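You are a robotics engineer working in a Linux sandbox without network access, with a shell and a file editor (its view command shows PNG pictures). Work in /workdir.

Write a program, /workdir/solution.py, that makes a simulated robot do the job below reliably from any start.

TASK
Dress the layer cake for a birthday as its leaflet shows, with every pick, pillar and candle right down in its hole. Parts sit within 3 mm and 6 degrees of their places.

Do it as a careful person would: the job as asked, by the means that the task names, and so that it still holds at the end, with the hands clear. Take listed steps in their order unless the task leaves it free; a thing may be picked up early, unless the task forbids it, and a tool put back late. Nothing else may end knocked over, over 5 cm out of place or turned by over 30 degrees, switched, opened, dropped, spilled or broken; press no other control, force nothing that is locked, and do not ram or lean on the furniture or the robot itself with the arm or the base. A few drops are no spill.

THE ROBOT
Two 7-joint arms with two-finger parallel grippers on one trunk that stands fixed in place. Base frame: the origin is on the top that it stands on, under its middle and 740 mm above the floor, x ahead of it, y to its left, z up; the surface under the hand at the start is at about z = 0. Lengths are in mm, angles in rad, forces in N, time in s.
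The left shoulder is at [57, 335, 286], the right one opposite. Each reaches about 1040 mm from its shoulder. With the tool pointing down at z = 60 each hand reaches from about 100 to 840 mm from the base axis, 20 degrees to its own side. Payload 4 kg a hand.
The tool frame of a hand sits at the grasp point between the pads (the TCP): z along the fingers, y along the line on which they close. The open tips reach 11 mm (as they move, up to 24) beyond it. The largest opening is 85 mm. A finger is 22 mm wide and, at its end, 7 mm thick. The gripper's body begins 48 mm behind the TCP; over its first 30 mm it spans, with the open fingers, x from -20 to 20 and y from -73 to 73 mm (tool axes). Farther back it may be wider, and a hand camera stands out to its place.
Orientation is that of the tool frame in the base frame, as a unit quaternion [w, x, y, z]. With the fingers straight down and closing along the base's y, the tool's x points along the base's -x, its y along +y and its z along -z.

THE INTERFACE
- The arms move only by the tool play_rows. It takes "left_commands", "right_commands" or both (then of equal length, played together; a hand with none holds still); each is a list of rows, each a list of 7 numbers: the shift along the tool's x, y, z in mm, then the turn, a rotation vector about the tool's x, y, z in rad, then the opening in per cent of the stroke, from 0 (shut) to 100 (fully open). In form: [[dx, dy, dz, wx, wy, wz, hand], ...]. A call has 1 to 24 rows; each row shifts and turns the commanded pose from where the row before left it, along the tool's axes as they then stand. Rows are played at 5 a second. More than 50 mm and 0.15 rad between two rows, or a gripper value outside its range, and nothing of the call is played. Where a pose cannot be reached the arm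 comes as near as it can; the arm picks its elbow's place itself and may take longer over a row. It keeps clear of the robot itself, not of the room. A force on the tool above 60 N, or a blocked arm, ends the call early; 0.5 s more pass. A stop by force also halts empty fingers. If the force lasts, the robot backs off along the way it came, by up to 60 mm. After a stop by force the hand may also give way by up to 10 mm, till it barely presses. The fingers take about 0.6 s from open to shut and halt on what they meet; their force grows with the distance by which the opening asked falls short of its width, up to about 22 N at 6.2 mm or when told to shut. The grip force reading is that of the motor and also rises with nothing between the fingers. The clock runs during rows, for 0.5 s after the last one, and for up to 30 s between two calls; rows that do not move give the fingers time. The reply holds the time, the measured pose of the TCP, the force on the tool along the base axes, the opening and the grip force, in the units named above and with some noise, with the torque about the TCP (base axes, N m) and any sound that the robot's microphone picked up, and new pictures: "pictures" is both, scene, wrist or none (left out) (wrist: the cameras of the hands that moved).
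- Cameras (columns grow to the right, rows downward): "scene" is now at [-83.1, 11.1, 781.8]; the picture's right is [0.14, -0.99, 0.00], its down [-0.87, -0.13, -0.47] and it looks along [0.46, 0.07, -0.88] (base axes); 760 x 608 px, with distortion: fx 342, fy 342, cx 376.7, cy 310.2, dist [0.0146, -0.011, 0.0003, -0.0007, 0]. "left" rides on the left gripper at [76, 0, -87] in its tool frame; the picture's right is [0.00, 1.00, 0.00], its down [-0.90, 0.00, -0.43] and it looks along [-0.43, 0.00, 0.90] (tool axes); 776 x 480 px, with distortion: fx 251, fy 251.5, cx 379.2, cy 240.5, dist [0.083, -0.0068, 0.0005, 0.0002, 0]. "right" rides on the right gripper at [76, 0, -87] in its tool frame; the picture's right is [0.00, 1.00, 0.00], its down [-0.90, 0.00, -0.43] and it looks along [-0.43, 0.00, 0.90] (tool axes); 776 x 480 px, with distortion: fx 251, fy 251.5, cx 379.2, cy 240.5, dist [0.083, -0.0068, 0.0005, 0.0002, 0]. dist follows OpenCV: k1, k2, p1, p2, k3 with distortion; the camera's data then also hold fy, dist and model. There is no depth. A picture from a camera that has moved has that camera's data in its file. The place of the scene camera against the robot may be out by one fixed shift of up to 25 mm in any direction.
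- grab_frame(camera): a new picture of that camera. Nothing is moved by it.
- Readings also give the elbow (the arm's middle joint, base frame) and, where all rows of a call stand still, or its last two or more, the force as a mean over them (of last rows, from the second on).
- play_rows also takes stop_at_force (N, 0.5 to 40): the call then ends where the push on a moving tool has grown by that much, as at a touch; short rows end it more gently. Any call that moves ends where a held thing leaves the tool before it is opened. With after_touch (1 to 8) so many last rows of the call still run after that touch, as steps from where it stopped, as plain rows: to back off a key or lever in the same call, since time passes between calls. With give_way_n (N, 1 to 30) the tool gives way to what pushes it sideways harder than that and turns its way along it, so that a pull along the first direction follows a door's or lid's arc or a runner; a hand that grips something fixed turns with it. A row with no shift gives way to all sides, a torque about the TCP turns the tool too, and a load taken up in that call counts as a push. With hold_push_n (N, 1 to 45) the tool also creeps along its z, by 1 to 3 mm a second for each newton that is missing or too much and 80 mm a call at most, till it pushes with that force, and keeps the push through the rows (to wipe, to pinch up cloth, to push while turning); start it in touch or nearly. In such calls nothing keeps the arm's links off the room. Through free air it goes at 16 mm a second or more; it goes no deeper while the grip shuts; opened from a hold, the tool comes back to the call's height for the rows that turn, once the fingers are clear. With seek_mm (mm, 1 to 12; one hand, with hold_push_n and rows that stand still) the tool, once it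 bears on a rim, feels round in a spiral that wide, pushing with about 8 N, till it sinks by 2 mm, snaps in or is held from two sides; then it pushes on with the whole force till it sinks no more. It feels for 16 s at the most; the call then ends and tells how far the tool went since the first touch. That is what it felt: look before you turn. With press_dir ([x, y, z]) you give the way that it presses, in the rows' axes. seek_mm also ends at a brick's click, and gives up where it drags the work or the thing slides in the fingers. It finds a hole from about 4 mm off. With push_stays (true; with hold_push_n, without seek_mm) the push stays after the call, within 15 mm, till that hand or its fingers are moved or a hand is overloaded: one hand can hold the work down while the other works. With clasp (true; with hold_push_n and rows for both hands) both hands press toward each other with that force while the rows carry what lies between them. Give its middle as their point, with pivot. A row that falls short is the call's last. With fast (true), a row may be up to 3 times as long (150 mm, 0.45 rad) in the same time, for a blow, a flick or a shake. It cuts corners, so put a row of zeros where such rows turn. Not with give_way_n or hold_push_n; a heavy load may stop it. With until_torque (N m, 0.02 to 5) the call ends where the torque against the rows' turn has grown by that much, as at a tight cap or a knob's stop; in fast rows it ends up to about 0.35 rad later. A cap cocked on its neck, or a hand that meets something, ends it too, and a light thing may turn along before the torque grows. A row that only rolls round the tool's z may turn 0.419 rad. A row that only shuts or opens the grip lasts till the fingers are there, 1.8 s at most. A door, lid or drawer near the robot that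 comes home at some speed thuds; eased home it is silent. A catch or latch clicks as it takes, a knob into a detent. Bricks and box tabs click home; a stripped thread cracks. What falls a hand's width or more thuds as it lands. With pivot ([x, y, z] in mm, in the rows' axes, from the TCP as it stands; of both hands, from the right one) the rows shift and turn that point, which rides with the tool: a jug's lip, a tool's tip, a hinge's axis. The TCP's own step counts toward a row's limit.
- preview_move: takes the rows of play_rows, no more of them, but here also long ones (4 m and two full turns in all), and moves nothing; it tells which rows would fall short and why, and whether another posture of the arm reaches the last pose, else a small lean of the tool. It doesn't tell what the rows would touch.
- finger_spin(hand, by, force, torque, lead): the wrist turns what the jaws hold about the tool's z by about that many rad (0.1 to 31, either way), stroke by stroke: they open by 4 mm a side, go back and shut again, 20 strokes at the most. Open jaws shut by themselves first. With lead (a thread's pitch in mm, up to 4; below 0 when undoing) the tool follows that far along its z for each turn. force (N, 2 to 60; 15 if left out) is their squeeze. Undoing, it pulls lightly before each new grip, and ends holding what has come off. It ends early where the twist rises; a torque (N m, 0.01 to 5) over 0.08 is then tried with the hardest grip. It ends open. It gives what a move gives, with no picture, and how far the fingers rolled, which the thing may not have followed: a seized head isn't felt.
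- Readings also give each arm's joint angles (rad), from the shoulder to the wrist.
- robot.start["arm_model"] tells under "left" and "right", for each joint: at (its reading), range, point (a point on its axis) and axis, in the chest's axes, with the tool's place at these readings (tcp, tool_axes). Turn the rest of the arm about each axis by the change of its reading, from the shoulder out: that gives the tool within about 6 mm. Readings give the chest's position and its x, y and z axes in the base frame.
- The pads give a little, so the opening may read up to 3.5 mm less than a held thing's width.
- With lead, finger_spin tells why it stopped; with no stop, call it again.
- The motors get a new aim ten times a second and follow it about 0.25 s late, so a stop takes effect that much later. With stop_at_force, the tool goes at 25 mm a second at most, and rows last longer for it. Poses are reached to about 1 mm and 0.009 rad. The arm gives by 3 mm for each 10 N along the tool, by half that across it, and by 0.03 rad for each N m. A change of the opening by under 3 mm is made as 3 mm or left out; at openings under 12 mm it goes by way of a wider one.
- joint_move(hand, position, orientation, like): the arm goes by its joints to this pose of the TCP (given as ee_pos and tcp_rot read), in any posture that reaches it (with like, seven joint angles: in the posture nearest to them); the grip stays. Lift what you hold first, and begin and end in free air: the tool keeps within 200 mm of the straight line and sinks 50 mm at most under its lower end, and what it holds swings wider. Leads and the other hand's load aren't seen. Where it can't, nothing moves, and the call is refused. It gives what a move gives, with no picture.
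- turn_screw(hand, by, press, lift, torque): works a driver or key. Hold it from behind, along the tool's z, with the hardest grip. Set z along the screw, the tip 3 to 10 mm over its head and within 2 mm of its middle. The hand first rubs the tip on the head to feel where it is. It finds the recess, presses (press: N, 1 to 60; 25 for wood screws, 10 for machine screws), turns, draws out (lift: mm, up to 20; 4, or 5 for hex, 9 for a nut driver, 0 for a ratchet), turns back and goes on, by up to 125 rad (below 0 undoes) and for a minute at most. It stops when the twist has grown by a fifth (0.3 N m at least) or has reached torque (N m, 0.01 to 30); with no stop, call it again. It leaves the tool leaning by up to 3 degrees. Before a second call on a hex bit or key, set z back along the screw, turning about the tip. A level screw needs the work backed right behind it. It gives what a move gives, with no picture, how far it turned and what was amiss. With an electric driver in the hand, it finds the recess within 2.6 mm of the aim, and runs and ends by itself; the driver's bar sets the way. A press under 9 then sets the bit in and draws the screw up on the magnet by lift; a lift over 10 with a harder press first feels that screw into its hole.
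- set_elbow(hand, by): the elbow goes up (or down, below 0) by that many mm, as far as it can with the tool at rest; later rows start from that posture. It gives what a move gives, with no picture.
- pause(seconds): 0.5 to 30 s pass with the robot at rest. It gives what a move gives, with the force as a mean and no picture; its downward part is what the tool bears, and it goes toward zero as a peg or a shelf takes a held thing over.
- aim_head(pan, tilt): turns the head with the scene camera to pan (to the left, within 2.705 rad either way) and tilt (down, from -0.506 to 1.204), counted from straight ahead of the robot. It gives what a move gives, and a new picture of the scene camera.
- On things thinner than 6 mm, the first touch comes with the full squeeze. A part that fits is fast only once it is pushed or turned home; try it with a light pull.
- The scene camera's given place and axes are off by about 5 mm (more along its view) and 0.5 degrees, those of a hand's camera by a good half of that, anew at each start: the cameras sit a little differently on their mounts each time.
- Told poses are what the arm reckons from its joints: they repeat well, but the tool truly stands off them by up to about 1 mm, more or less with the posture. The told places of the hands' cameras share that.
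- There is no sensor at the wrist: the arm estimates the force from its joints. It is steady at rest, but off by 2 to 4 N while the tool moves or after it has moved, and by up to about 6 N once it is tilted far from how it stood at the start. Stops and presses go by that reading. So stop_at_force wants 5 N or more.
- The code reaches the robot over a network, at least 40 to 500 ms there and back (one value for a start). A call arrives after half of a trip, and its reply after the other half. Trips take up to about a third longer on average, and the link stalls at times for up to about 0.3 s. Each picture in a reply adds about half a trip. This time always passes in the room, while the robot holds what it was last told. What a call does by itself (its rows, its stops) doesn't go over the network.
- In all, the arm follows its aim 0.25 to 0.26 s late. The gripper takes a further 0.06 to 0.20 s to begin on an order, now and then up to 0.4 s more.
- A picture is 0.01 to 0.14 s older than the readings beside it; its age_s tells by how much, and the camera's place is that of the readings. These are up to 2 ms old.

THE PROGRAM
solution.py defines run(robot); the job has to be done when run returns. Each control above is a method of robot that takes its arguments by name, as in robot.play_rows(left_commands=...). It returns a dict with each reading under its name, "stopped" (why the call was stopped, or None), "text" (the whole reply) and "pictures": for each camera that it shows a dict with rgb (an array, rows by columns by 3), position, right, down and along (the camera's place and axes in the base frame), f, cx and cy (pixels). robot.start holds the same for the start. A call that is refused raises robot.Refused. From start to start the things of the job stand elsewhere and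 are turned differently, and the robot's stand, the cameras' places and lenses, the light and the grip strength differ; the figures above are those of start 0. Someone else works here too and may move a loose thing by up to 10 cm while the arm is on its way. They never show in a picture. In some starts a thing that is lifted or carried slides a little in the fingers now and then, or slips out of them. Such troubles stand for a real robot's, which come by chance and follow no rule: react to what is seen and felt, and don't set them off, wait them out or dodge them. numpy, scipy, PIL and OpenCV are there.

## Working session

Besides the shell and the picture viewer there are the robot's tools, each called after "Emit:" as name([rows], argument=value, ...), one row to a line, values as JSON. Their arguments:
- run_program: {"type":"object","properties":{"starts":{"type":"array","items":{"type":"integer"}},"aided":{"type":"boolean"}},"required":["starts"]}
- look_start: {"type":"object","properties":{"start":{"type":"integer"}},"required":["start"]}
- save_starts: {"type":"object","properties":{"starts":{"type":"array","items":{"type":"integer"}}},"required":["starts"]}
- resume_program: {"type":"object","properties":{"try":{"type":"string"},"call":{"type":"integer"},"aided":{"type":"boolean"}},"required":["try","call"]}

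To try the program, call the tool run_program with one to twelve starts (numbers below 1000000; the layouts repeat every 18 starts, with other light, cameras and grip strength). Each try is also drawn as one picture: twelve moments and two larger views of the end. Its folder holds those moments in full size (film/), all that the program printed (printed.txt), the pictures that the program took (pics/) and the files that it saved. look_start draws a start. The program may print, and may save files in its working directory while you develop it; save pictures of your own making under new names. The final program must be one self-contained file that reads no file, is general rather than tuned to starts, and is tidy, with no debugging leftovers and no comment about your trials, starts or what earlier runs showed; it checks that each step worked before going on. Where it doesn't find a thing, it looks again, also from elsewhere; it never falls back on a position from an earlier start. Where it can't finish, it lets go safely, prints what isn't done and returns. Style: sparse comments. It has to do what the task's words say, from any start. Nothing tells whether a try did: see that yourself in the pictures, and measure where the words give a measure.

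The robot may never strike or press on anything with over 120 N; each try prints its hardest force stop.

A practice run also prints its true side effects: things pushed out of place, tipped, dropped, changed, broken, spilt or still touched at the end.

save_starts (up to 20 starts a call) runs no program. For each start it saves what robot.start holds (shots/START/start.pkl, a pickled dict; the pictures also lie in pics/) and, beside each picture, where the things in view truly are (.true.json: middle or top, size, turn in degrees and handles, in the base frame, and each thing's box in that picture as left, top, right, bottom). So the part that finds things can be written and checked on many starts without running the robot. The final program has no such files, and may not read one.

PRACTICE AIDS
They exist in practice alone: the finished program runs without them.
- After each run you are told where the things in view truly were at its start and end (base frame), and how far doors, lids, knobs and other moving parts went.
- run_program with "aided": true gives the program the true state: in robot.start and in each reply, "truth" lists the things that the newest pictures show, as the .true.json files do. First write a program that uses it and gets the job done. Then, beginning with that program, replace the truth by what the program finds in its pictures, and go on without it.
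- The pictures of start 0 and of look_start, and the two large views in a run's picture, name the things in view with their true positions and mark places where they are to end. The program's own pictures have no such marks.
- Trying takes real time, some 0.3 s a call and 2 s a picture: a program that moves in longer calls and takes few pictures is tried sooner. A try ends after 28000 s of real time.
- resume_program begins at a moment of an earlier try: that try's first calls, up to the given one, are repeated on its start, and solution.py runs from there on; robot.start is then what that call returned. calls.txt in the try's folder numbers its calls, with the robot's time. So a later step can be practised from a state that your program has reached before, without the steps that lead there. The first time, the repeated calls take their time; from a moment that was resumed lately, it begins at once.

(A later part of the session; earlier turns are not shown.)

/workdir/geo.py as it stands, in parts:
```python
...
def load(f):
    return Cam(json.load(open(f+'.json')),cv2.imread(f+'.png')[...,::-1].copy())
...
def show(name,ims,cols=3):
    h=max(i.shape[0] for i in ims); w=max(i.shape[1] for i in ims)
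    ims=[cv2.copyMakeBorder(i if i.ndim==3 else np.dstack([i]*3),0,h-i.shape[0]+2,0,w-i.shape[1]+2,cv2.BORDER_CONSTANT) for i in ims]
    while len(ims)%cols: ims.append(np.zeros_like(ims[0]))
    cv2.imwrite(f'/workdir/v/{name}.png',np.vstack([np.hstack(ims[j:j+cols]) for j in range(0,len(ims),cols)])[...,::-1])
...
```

View /workdir/start0/pics/000_scene.png

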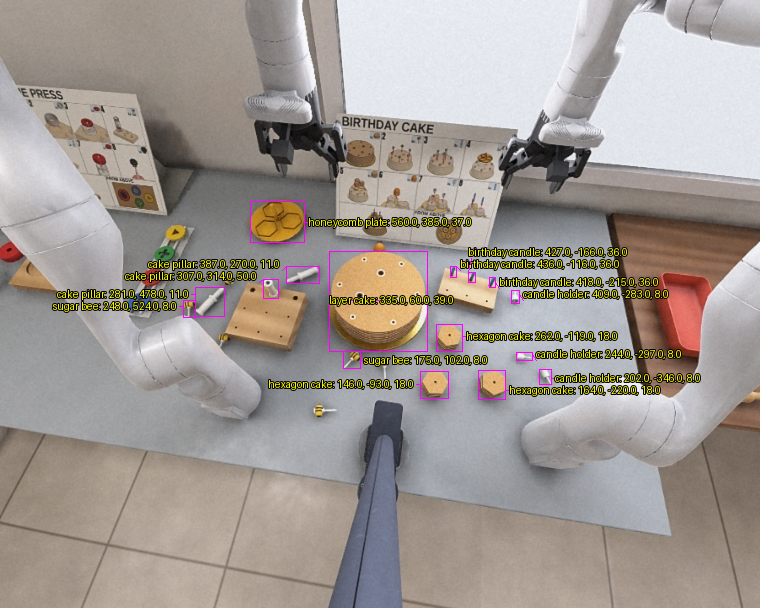

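```bash
cd /workdir; ls -lt v | head -60; ls runs; ls runs/004_start0/pics | head -50; cat solution.py; cat shots/0/pics/000_scene.true.json | head -c 3000
```

```text
total 16088
-rw-r--r-- 1 agent agent 1670022 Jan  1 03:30 a.png
-rw-r--r-- 1 agent agent 1568837 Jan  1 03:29 b.png
-rw-r--r-- 1 agent agent 4357852 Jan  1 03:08 all2.png
-rw-r--r-- 1 agent agent 4327710 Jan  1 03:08 all1.png
-rw-r--r-- 1 agent agent 4539982 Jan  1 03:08 all0.png
002_start1
003_start0
004_start0
005_start0
006_start0
007_start0
008_start0
000_left.json
000_left.png
000_right.json
000_right.png
000_scene.json
000_scene.png
005_right.json
005_right.png
008_right.json
008_right.png
012_right.json
012_right.png
016_right.json
016_right.png
022_right.json
022_right.png
024_right.json
024_right.png
028_right.json
028_right.png
031_right.json
031_right.png
035_right.json
035_right.png
040_left.json
040_left.png
041_left.json
041_left.png
044_left.json
044_left.png
047_left.json
047_left.png
048_left.json
048_left.png
051_left.json
051_left.png
055_left.json
055_left.png
056_left.json
056_left.png
import sys,os,time
sys.path.insert(0,'/workdir')
from dev import *
def run(robot):
    L,R=Arm(robot,'left'),Arm(robot,'right')
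    log=[]
    def snap(A,tag):
        robot.pause(seconds=.5)
        o=robot.grab_frame(camera=A.side)
        log.append((tag,A.side,o,L.o,R.o)); pickle.dump(log,open('log.pkl','wb'))
    def T(o,n): print([(t['centre'],t['yaw'],t['tilt']) for t in o['truth'] if n in t['name']])
    jgo(R,[400,-300,300],down(0))
    jgo(L,[560,385,200],down(0)); grip(L,35); L.go([560,385,66]); grip(L,0); L.go([560,385,260],step=25)
    jgo(L,[380,160,330],down(0))
    jgo(R,[450,40,260],frame([0,1,0.15],[1,0,0])); R.go([455,50,225]); snap(R,'plate')
    R.go([455,50,285],frame([0,1,0],[1,0,0])); snap(R,'plate')
    snap(L,'plate own')
    R.go([450,-100,285]); jgo(R,[400,-300,300],down(0))
    jgo(L,[560,385,200],down(0)); L.go([560,385,67],step=20); T(grip(L,35),'plate'); L.go([560,385,250])
    jgo(L,[380,200,300],down(0))
    jgo(L,[460,220,290],frame([0,-1,0],[1,0,0]))
    for name,p,z,yaw in (('candle',[427,-166],62,0),('hive',[497,81],28,0)):
        jgo(R,p+[200],down(yaw)); grip(R,30 if name=='candle' else 55); R.go(p+[z],step=25); grip(R,0); R.go(p+[200],step=25)
        jgo(R,[380,-30,310],down(0)); L.go([456,-10,270],frame([0,-1,0],[1,0,0])); snap(L,name)
        L.go([456,-10,225],frame([0,-1,0.2],[1,0,0])); snap(L,name); snap(R,name+' own')
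        L.go([460,220,290],frame([0,-1,0],[1,0,0]))
        jgo(R,p+[200],down(yaw)); R.go(p+[z+1],step=25); T(grip(R,55),'candle'); R.go(p+[200])
    jgo(L,[380,300,300],down(0))
    jgo(R,[262,-119,150],down(-12)); grip(R,70); R.go([262,-119,36])
    for w in (56,52,48,44): T(grip(R,w),'hex'); R.go([262,-119,56],pics='wrist'); T(R.o,'hex'); R.go([262,-119,36]); grip(R,62)
    R.go([262,-119,200])
    jgo(L,[200,200,250],frame([-.35,-.4,-.8],[1,0,0])); snap(L,'trunk')
    jgo(L,[100,110,250],frame([-.1,-.6,-.8],[-1,0,0])); snap(L,'trunk')
    jgo(L,[250,330,420],frame([0,-.2,-1],[-1,0,0])); snap(L,'trunk')
{"time_s": 0.0, "things": [{"name": "layer cake", "centre": [335.0, 60.0, 39.0], "size": [250.0, 250.0, 78.0], "yaw": -90.0, "tilt": 0, "foot_top_z": [0.0, 78.0], "box": [329, 251, 427, 351]}, {"name": "cake pillar", "centre": [281.0, 478.0, 11.0], "size": [22.0, 22.0, 86.0], "yaw": -116.0, "tilt": 91, "foot_top_z": [-4.0, 25.0], "box": [195, 287, 224, 316]}, {"name": "cake pillar", "centre": [307.0, 314.0, 50.0], "size": [22.0, 22.0, 86.0], "yaw": -94.0, "tilt": 0, "foot_top_z": [7.0, 93.0], "box": [263, 279, 278, 298]}, {"name": "cake pillar", "centre": [387.0, 270.0, 11.0], "size": [22.0, 22.0, 86.0], "yaw": 38.0, "tilt": 91, "foot_top_z": [-1.0, 23.0], "box": [286, 266, 319, 283]}, {"name": "honeycomb plate", "centre": [560.0, 385.0, 37.0], "size": [154.0, 154.0, 73.0], "yaw": -119.0, "tilt": 0, "foot_top_z": [0.0, 73.0], "box": [250, 201, 304, 242]}, {"name": "hexagon cake", "centre": [262.0, -119.0, 18.0], "size": [50.0, 58.0, 36.0], "yaw": -102.0, "tilt": 0, "foot_top_z": [0.0, 36.0], "box": [436, 324, 462, 351]}, {"name": "candle holder", "centre": [244.0, -297.0, 8.0], "size": [16.0, 16.0, 33.0], "yaw": 180.0, "tilt": 90, "foot_top_z": [0.0, 16.0], "box": [516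, 352, 532, 360]}, {"name": "birthday candle", "centre": [436.0, -116.0, 36.0], "size": [8.0, 8.0, 59.0], "yaw": -100.0, "tilt": 0, "foot_top_z": [6.0, 65.0], "box": [450, 266, 456, 277]}, {"name": "hexagon cake", "centre": [146.0, -93.0, 18.0], "size": [50.0, 58.0, 36.0], "yaw": -114.0, "tilt": 0, "foot_top_z": [0.0, 36.0], "box": [420, 371, 448, 398]}, {"name": "candle holder", "centre": [409.0, -283.0, 8.0], "size": [16.0, 16.0, 33.0], "yaw": -93.0, "tilt": 90, "foot_top_z": [0.0, 16.0], "box": [511, 290, 519, 303]}, {"name": "birthday candle", "centre": [427.0, -166.0, 36.0], "size": [8.0, 8.0, 59.0], "yaw": -100.0, "tilt": 0, "foot_top_z": [6.0, 65.0], "box": [468, 272, 475, 282]}, {"name": "hexagon cake", "centre": [164.0, -220.0, 18.0], "size": [50.0, 58.0, 36.0], "yaw": 29.0, "tilt": 0, "foot_top_z": [0.0, 36.0], "box": [478, 370, 505, 399]}, {"name": "candle holder", "centre": [202.0, -346.0, 8.0], "size": [16.0, 16.0, 33.0], "yaw": 116.0, "tilt": 90, "foot_top_z": [0.0, 16.0], "box": [539, 369, 551, 384]}, {"name": "birthday candle", "centre": [418.0, -215.0, 36.0], "size": [8.0, 8.0, 59.0], "yaw": -100.0, "tilt": 0, "foot_top_z": [6.0, 65.0], "box": [489, 277, 495, 287]}, {"name": "sugar bee", "centre": [175.0, 102.0, 8.0], "size": [28.0, 16.0, 47.0], "yaw": -122.0, "tilt": 90, "foot_top_z": [0.0, 16.0], "box": [343, 351, 360, 368]}, {"name": "sugar bee", "centre": [248.0, 524.0, 8.0], "size": [28.0, 16.0, 47.0], "yaw": -68.0, "tilt": 90, "foot_top_z": [0.0, 16.0], "box": [183, 300, 195, 317]}]}
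```

View /workdir/v/all0.png

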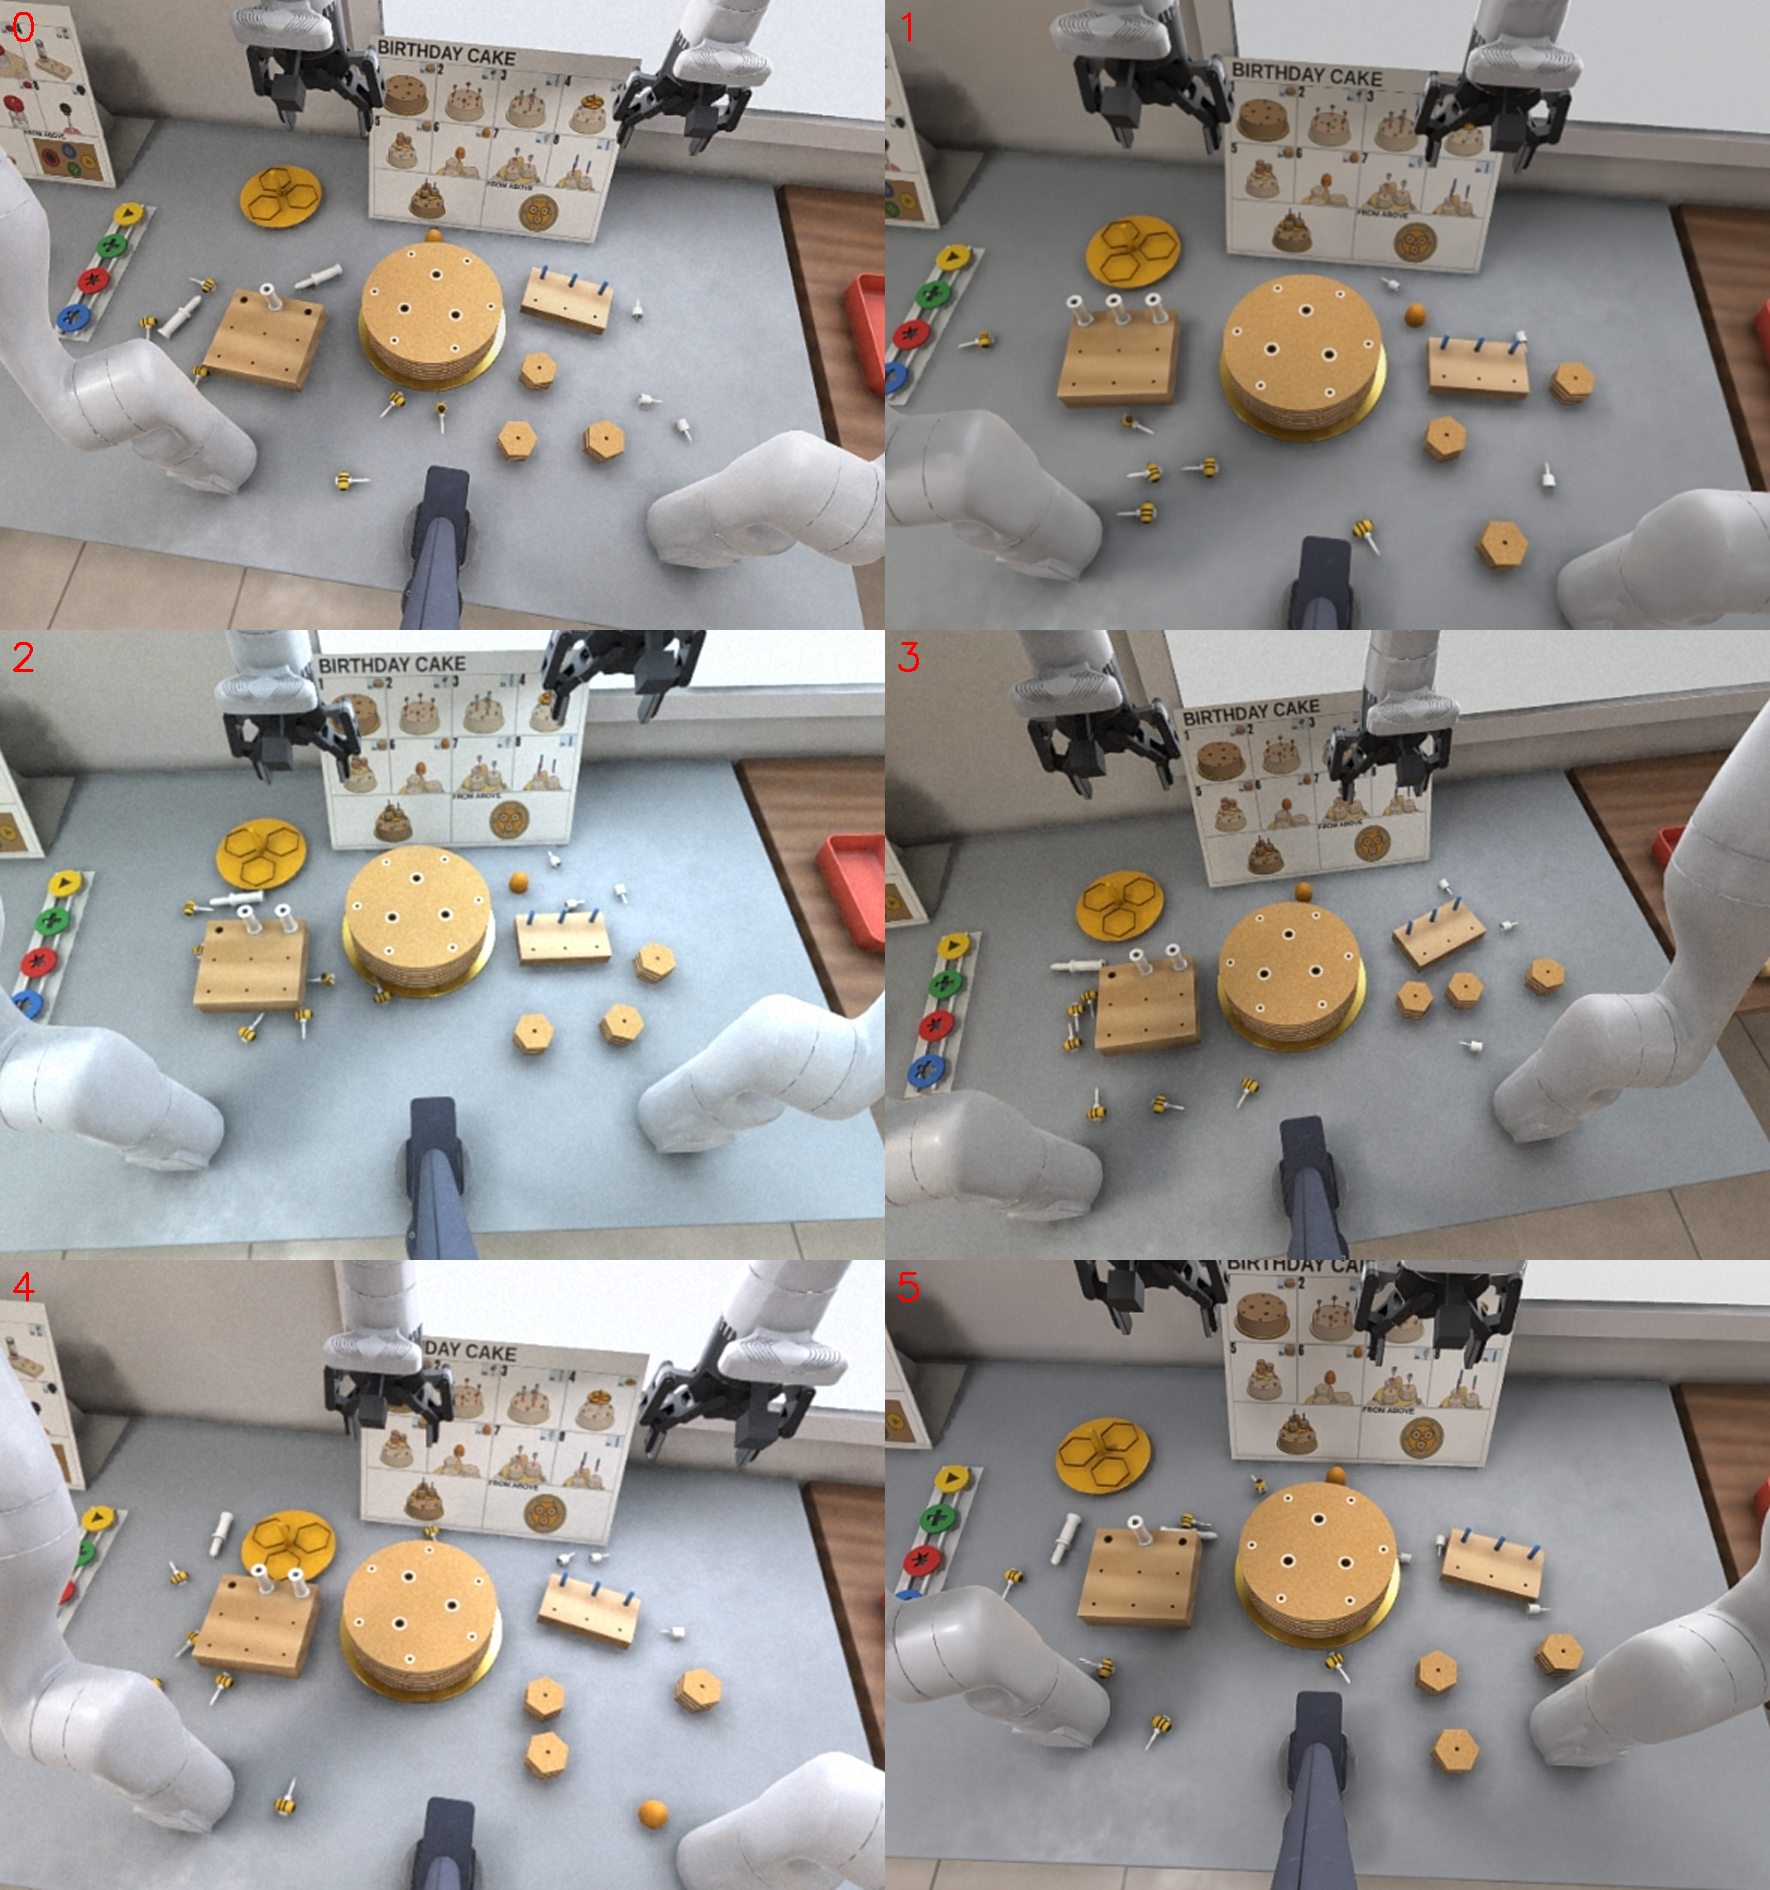

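```bash
cd /workdir; python -c "
from geo import *
import glob
fs=sorted(glob.glob('runs/004_start0/pics/*_[lr]*.png'))[2:]
show('a',[cv2.resize(cv2.imread(f)[...,::-1],None,fx=.62,fy=.62,interpolation=cv2.INTER_AREA) for f in fs],4); print(fs)"
```

```text
['runs/004_start0/pics/005_right.png', 'runs/004_start0/pics/008_right.png', 'runs/004_start0/pics/012_right.png', 'runs/004_start0/pics/016_right.png', 'runs/004_start0/pics/022_right.png', 'runs/004_start0/pics/024_right.png', 'runs/004_start0/pics/028_right.png', 'runs/004_start0/pics/031_right.png', 'runs/004_start0/pics/035_right.png', 'runs/004_start0/pics/040_left.png', 'runs/004_start0/pics/041_left.png', 'runs/004_start0/pics/044_left.png', 'runs/004_start0/pics/047_left.png', 'runs/004_start0/pics/048_left.png', 'runs/004_start0/pics/051_left.png', 'runs/004_start0/pics/055_left.png', 'runs/004_start0/pics/056_left.png']
```

View /workdir/v/a.png

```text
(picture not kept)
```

View /workdir/v/all1.png

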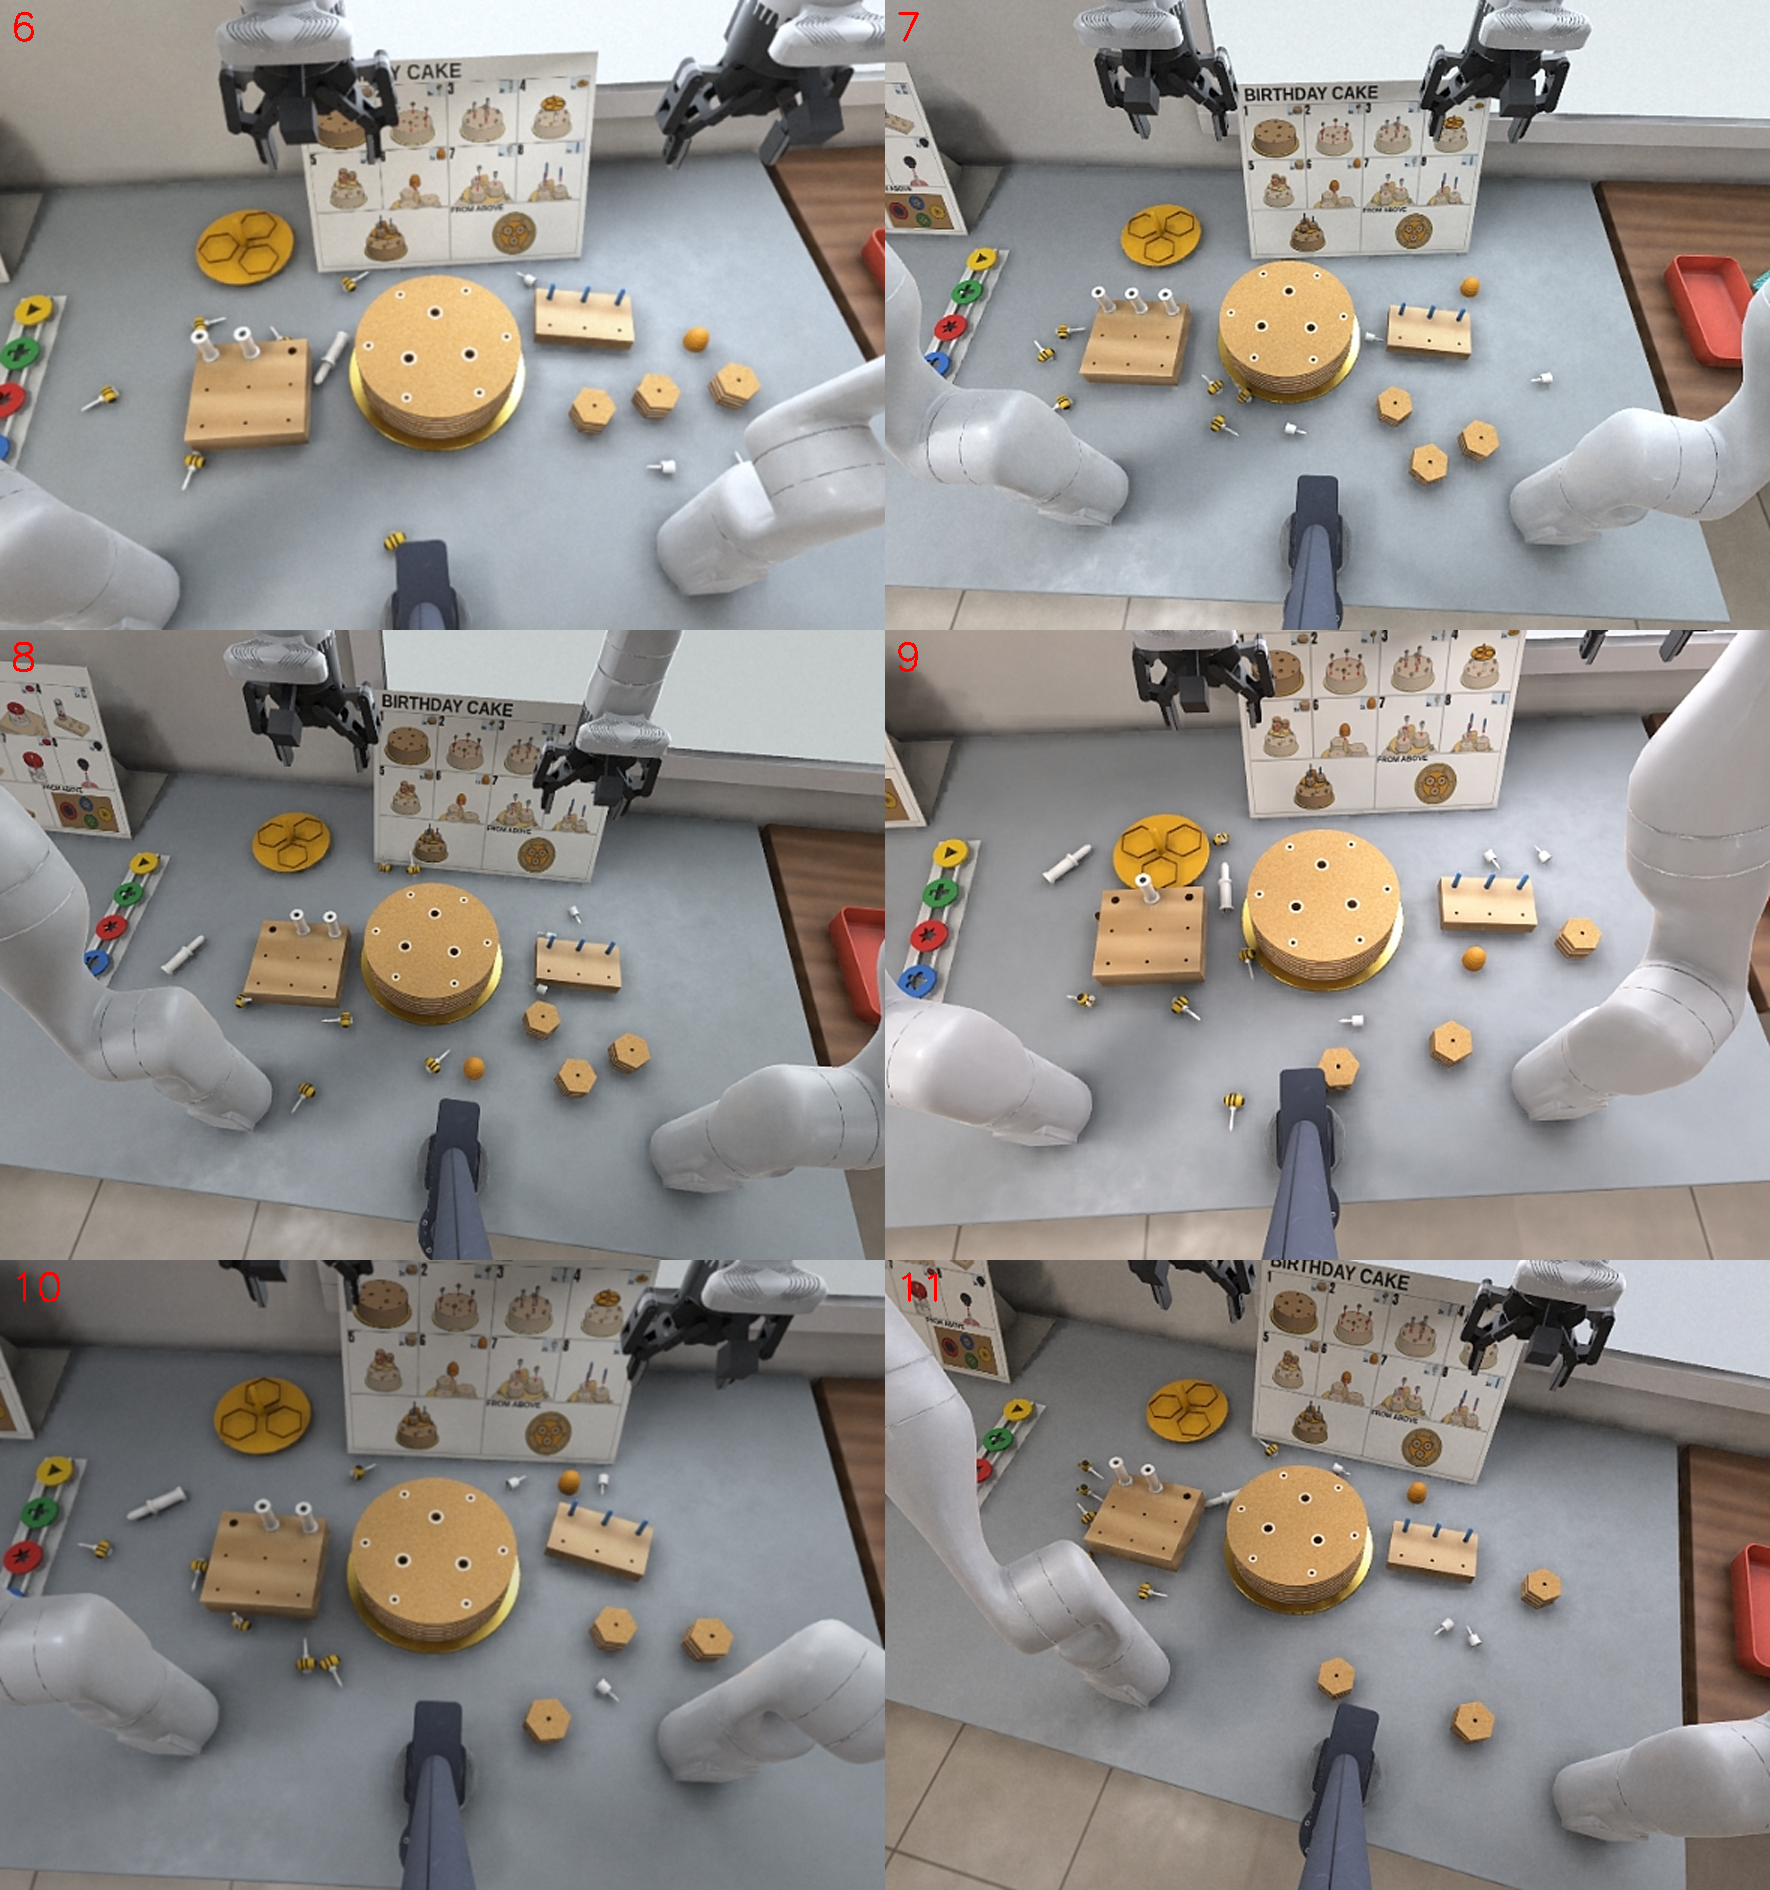

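View /workdir/v/all2.png

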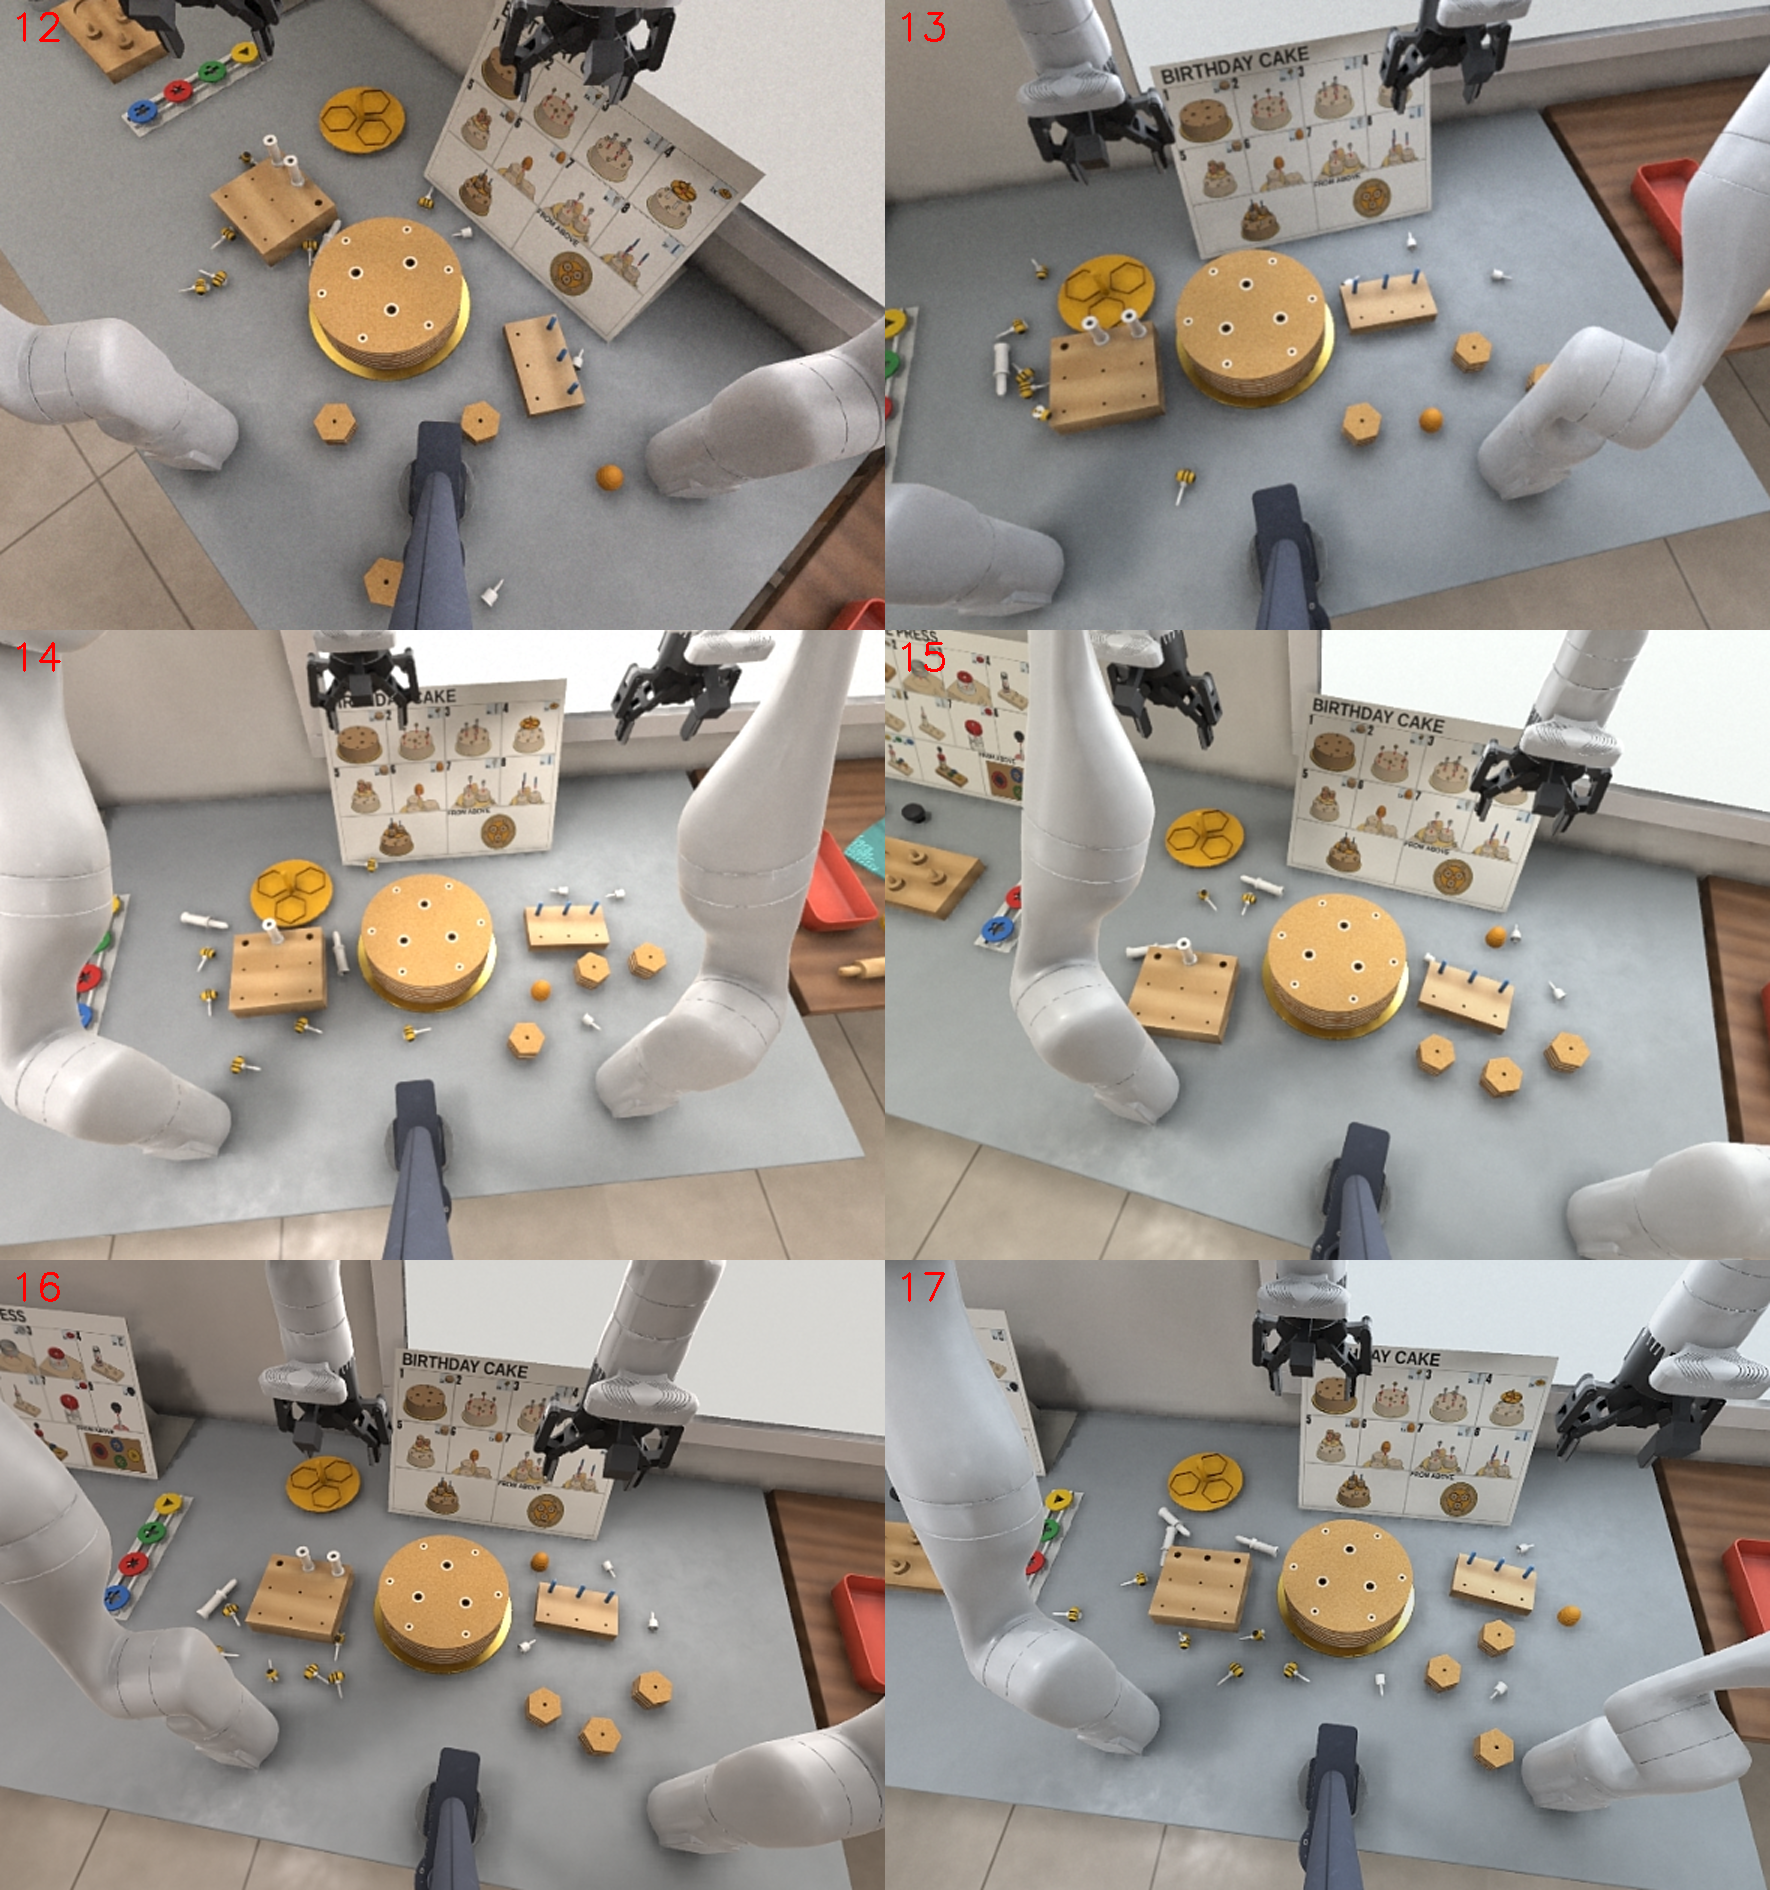

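```bash
cd /workdir; python -c "
import json,pickle
for s in range(18):
    t=json.load(open(f'shots/{s}/pics/000_scene.true.json'))['things']
    d=pickle.load(open(f'shots/{s}/start.pkl','rb'))
    print(s,' '.join(f\"{x['name'].split()[-1][:3] if 'hex' not in x['name'] else 'hex'}({x['centre'][0]:.0f},{x['centre'][1]:.0f}{'' if x['tilt']==0 else ',t%d'%x['tilt']})\" for x in t if x['name']!='birthday candle'), [(x['centre'][:2]) for x in t if x['name']=='birthday candle'][1:2], d['head pan, tilt'], d['left_ee_pos'],d['right_ee_pos'])
"
```

```text
0 cak(335,60) pil(281,478,t91) pil(307,314) pil(387,270,t91) pla(560,385) hex(262,-119) hol(244,-297,t90) hex(146,-93) hol(409,-283,t90) hex(164,-220) hol(202,-346,t90) bee(175,102,t90) bee(248,524,t90) [[427.0, -166.0]] [0.145, 1.082] [413.6, 200.2, 333.1] [497.8, -219.6, 280.3]
1 cak(343,59) pil(359,384) pil(367,330) pil(374,275) pla(521,365) hex(237,-147) hol(410,-271,t90) hex(342,-331) hol(206,-287,t90) hex(105,-216) hol(502,-65,t90) bee(148,249,t135) bee(98,-53,t90) [[380.0, -196.0]] [0.106, 1.018] [410.9, 205.9, 350.8] [442.2, -125.3, 327.6]
2 cak(373,11) pil(434,313,t91) pil(357,265) pil(357,210) pla(529,282) hex(179,-149) hol(423,-332,t90) hex(189,-279) hol(504,-226,t90) hex(289,-351) hol(409,-251,t90) bee(264,75,t95) bee(354,355,t79) [[364.0, -215.0]] [-0.038, 1.093] [436.3, 145.6, 278.7] [416.9, -192.7, 369.7]
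3 cak(321,-16) pil(401,340,t92) pil(357,215) pil(357,160) pla(518,272) hex(248,-206) hol(164,-276,t90) hex(252,-289) hol(368,-412,t90) hex(257,-428) hol(463,-324,t90) bee(141,77,t90) bee(305,335,t90) [[389.0, -271.0]] [-0.145, 1.07] [434.8, 149.6, 348.5] [429.0, -165.7, 297.0]
4 cak(345,77) pil(468,437,t91) pil(357,315) pil(357,260) pla(460,315) hex(243,-112) hol(503,-145,t90) hex(165,-118) hol(511,-199,t90) hex(287,-327) hol(383,-302,t90) bee(262,419,t90) bee(73,210,t90) [[425.0, -182.0]] [0.14, 1.007] [443.5, 121.3, 299.2] [406.6, -215.2, 351.1]
5 cak(285,10) pil(319,400,t92) pil(307,265) pil(336,210,t91) pla(482,371) hex(126,-158) hol(331,-178,t90) hex(24,-176) hol(311,-113,t97) hex(160,-330) hol(233,-316,t90) bee(242,466,t79) bee(122,309,t135) [[322.0, -258.0]] [0.033, 1.143] [422.3, 181.1, 325.3] [364.8, -93.7, 347.2]
6 cak(335,-40) pil(357,270) pil(357,215) pil(357,112,t91) pla(577,250) hex(246,-241) hol(483,-190,t90) hex(261,-332) hol(163,-422,t90) hex(269,-444) hol(166,-315,t90) bee(205,289,t90) bee(317,428,t90) [[421.0, -265.0]] [-0.075, 1.005] [369.3, 70.5, 375.0] [343.1, -306.0, 373.7]
7 cak(335,60) pil(357,370) pil(357,315) pil(357,260) pla(549,326) hex(206,-117) hol(334,-90,t90) hex(155,-244) hol(267,-364,t90) hex(115,-164) hol(163,37,t90) bee(186,429,t90) bee(329,442,t90) [[372.0, -185.0]] [0.042, 1.063] [423.4, 178.9, 361.5] [426.4, -173.4, 367.9]
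8 cak(337,72) pil(289,503,t91) pil(343,295) pil(346,240) pla(565,383) hex(237,-120) hol(407,-127,t90) hex(149,-173) hol(302,-113,t90) hex(199,-256) hol(456,-182,t90) bee(68,238,t90) bee(525,187,t180) [[374.0, -180.0]] [0.131, 1.08] [407.3, 212.4, 355.9] [443.7, -122.0, 281.1]
9 cak(335,-40) pil(449,362,t91) pil(357,215) pil(392,111,t91) pla(460,215) hex(91,-47) hol(434,-402,t90) hex(119,-204) hol(162,-71,t90) hex(272,-419) hol(422,-322,t90) bee(331,299,t70) bee(476,115,t135) [[364.0, -296.0]] [-0.049, 1.143] [451.4, 85.9, 286.3] [478.6, -389.5, 337.0]
10 cak(287,15) pil(372,436,t91) pil(329,248) pil(328,193) pla(551,305) hex(75,-138) hol(447,-108,t90) hex(205,-233) hol(444,-239,t90) hex(195,-358) hol(120,-224,t90) bee(260,352,t90) bee(191,275,t180) [[366.0, -231.0]] [0.044, 1.154] [432.6, 156.2, 339.5] [393.1, -238.8, 292.3]
11 cak(335,160) pil(357,470) pil(357,415) pil(392,304,t91) pla(561,446) hex(125,41) hol(251,-143,t90) hex(354,-235) hol(502,126,t90) hex(115,-160) hol(250,-98,t90) bee(299,533,t90) bee(187,359,t90) [[402.0, -56.0]] [0.265, 1.131] [448.0, 308.3, 337.3] [452.7, -81.0, 324.9]
12 cak(279,88) pil(514,292) pil(475,253) pil(382,197,t92) pla(643,168) hex(83,145) hol(-113,-78,t90) hex(95,-54) hol(411,-18,t90) hex(-110,57) hol(204,-199,t90) bee(483,39,t90) bee(289,401,t79) [[194.0, -167.0]] [0.059, 1.166] [389.8, 245.2, 365.7] [359.1, -112.8, 355.0]
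13 cak(339,-11) pil(354,375,t92) pil(357,215) pil(357,160) pla(460,215) hex(153,-135) hol(463,-305,t90) hex(229,-328) hol(357,-432,t90) hex(157,-421) hol(400,-184,t90) bee(528,321,t180) bee(423,368,t90) [[368.0, -228.0]] [-0.209, 1.079] [446.8, 109.4, 278.7] [460.6, -288.4, 301.6]
14 cak(335,-40) pil(423,362,t91) pil(354,219) pil(337,117,t91) pla(475,207) hex(142,-183) hol(435,-301,t90) hex(256,-319) hol(416,-406,t90) hex(266,-420) hol(165,-301,t90) bee(344,357,t90) bee(178,-11,t79) [[373.0, -296.0]] [-0.084, 1.094] [542.8, 24.4, 312.0] [477.4, -375.7, 316.9]
15 cak(335,110) pil(286,423,t91) pil(269,341) pil(474,289,t91) pla(557,436) hex(226,-76) hol(499,-181,t90) hex(217,-176) hol(396,-49,t90) hex(285,-270) hol(399,-253,t90) bee(423,302,t90) bee(464,138,t90) [[365.0, -111.0]] [0.274, 1.035] [485.7, 397.8, 300.3] [450.8, -92.1, 302.5]
16 cak(336,65) pil(285,469,t91) pil(357,315) pil(357,260) pla(583,359) hex(179,-121) hol(375,-308,t90) hex(148,-210) hol(468,-235,t90) hex(238,-294) hol(289,-93,t90) bee(162,212,t90) bee(254,429,t90) [[390.0, -172.0]] [0.171, 1.045] [401.4, 224.4, 293.8] [362.3, -100.4, 348.4]
17 cak(335,10) pil(388,357,t91) pil(445,355,t92) pil(414,189,t92) pla(557,321) hex(196,-161) hol(178,-252,t90) hex(269,-252) hol(167,-64,t90) hex(84,-237) hol(470,-324,t90) bee(154,188,t90) bee(310,401,t90) [[402.0, -258.0]] [0.115, 1.079] [452.9, 80.8, 346.1] [367.9, -276.7, 355.0]
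```

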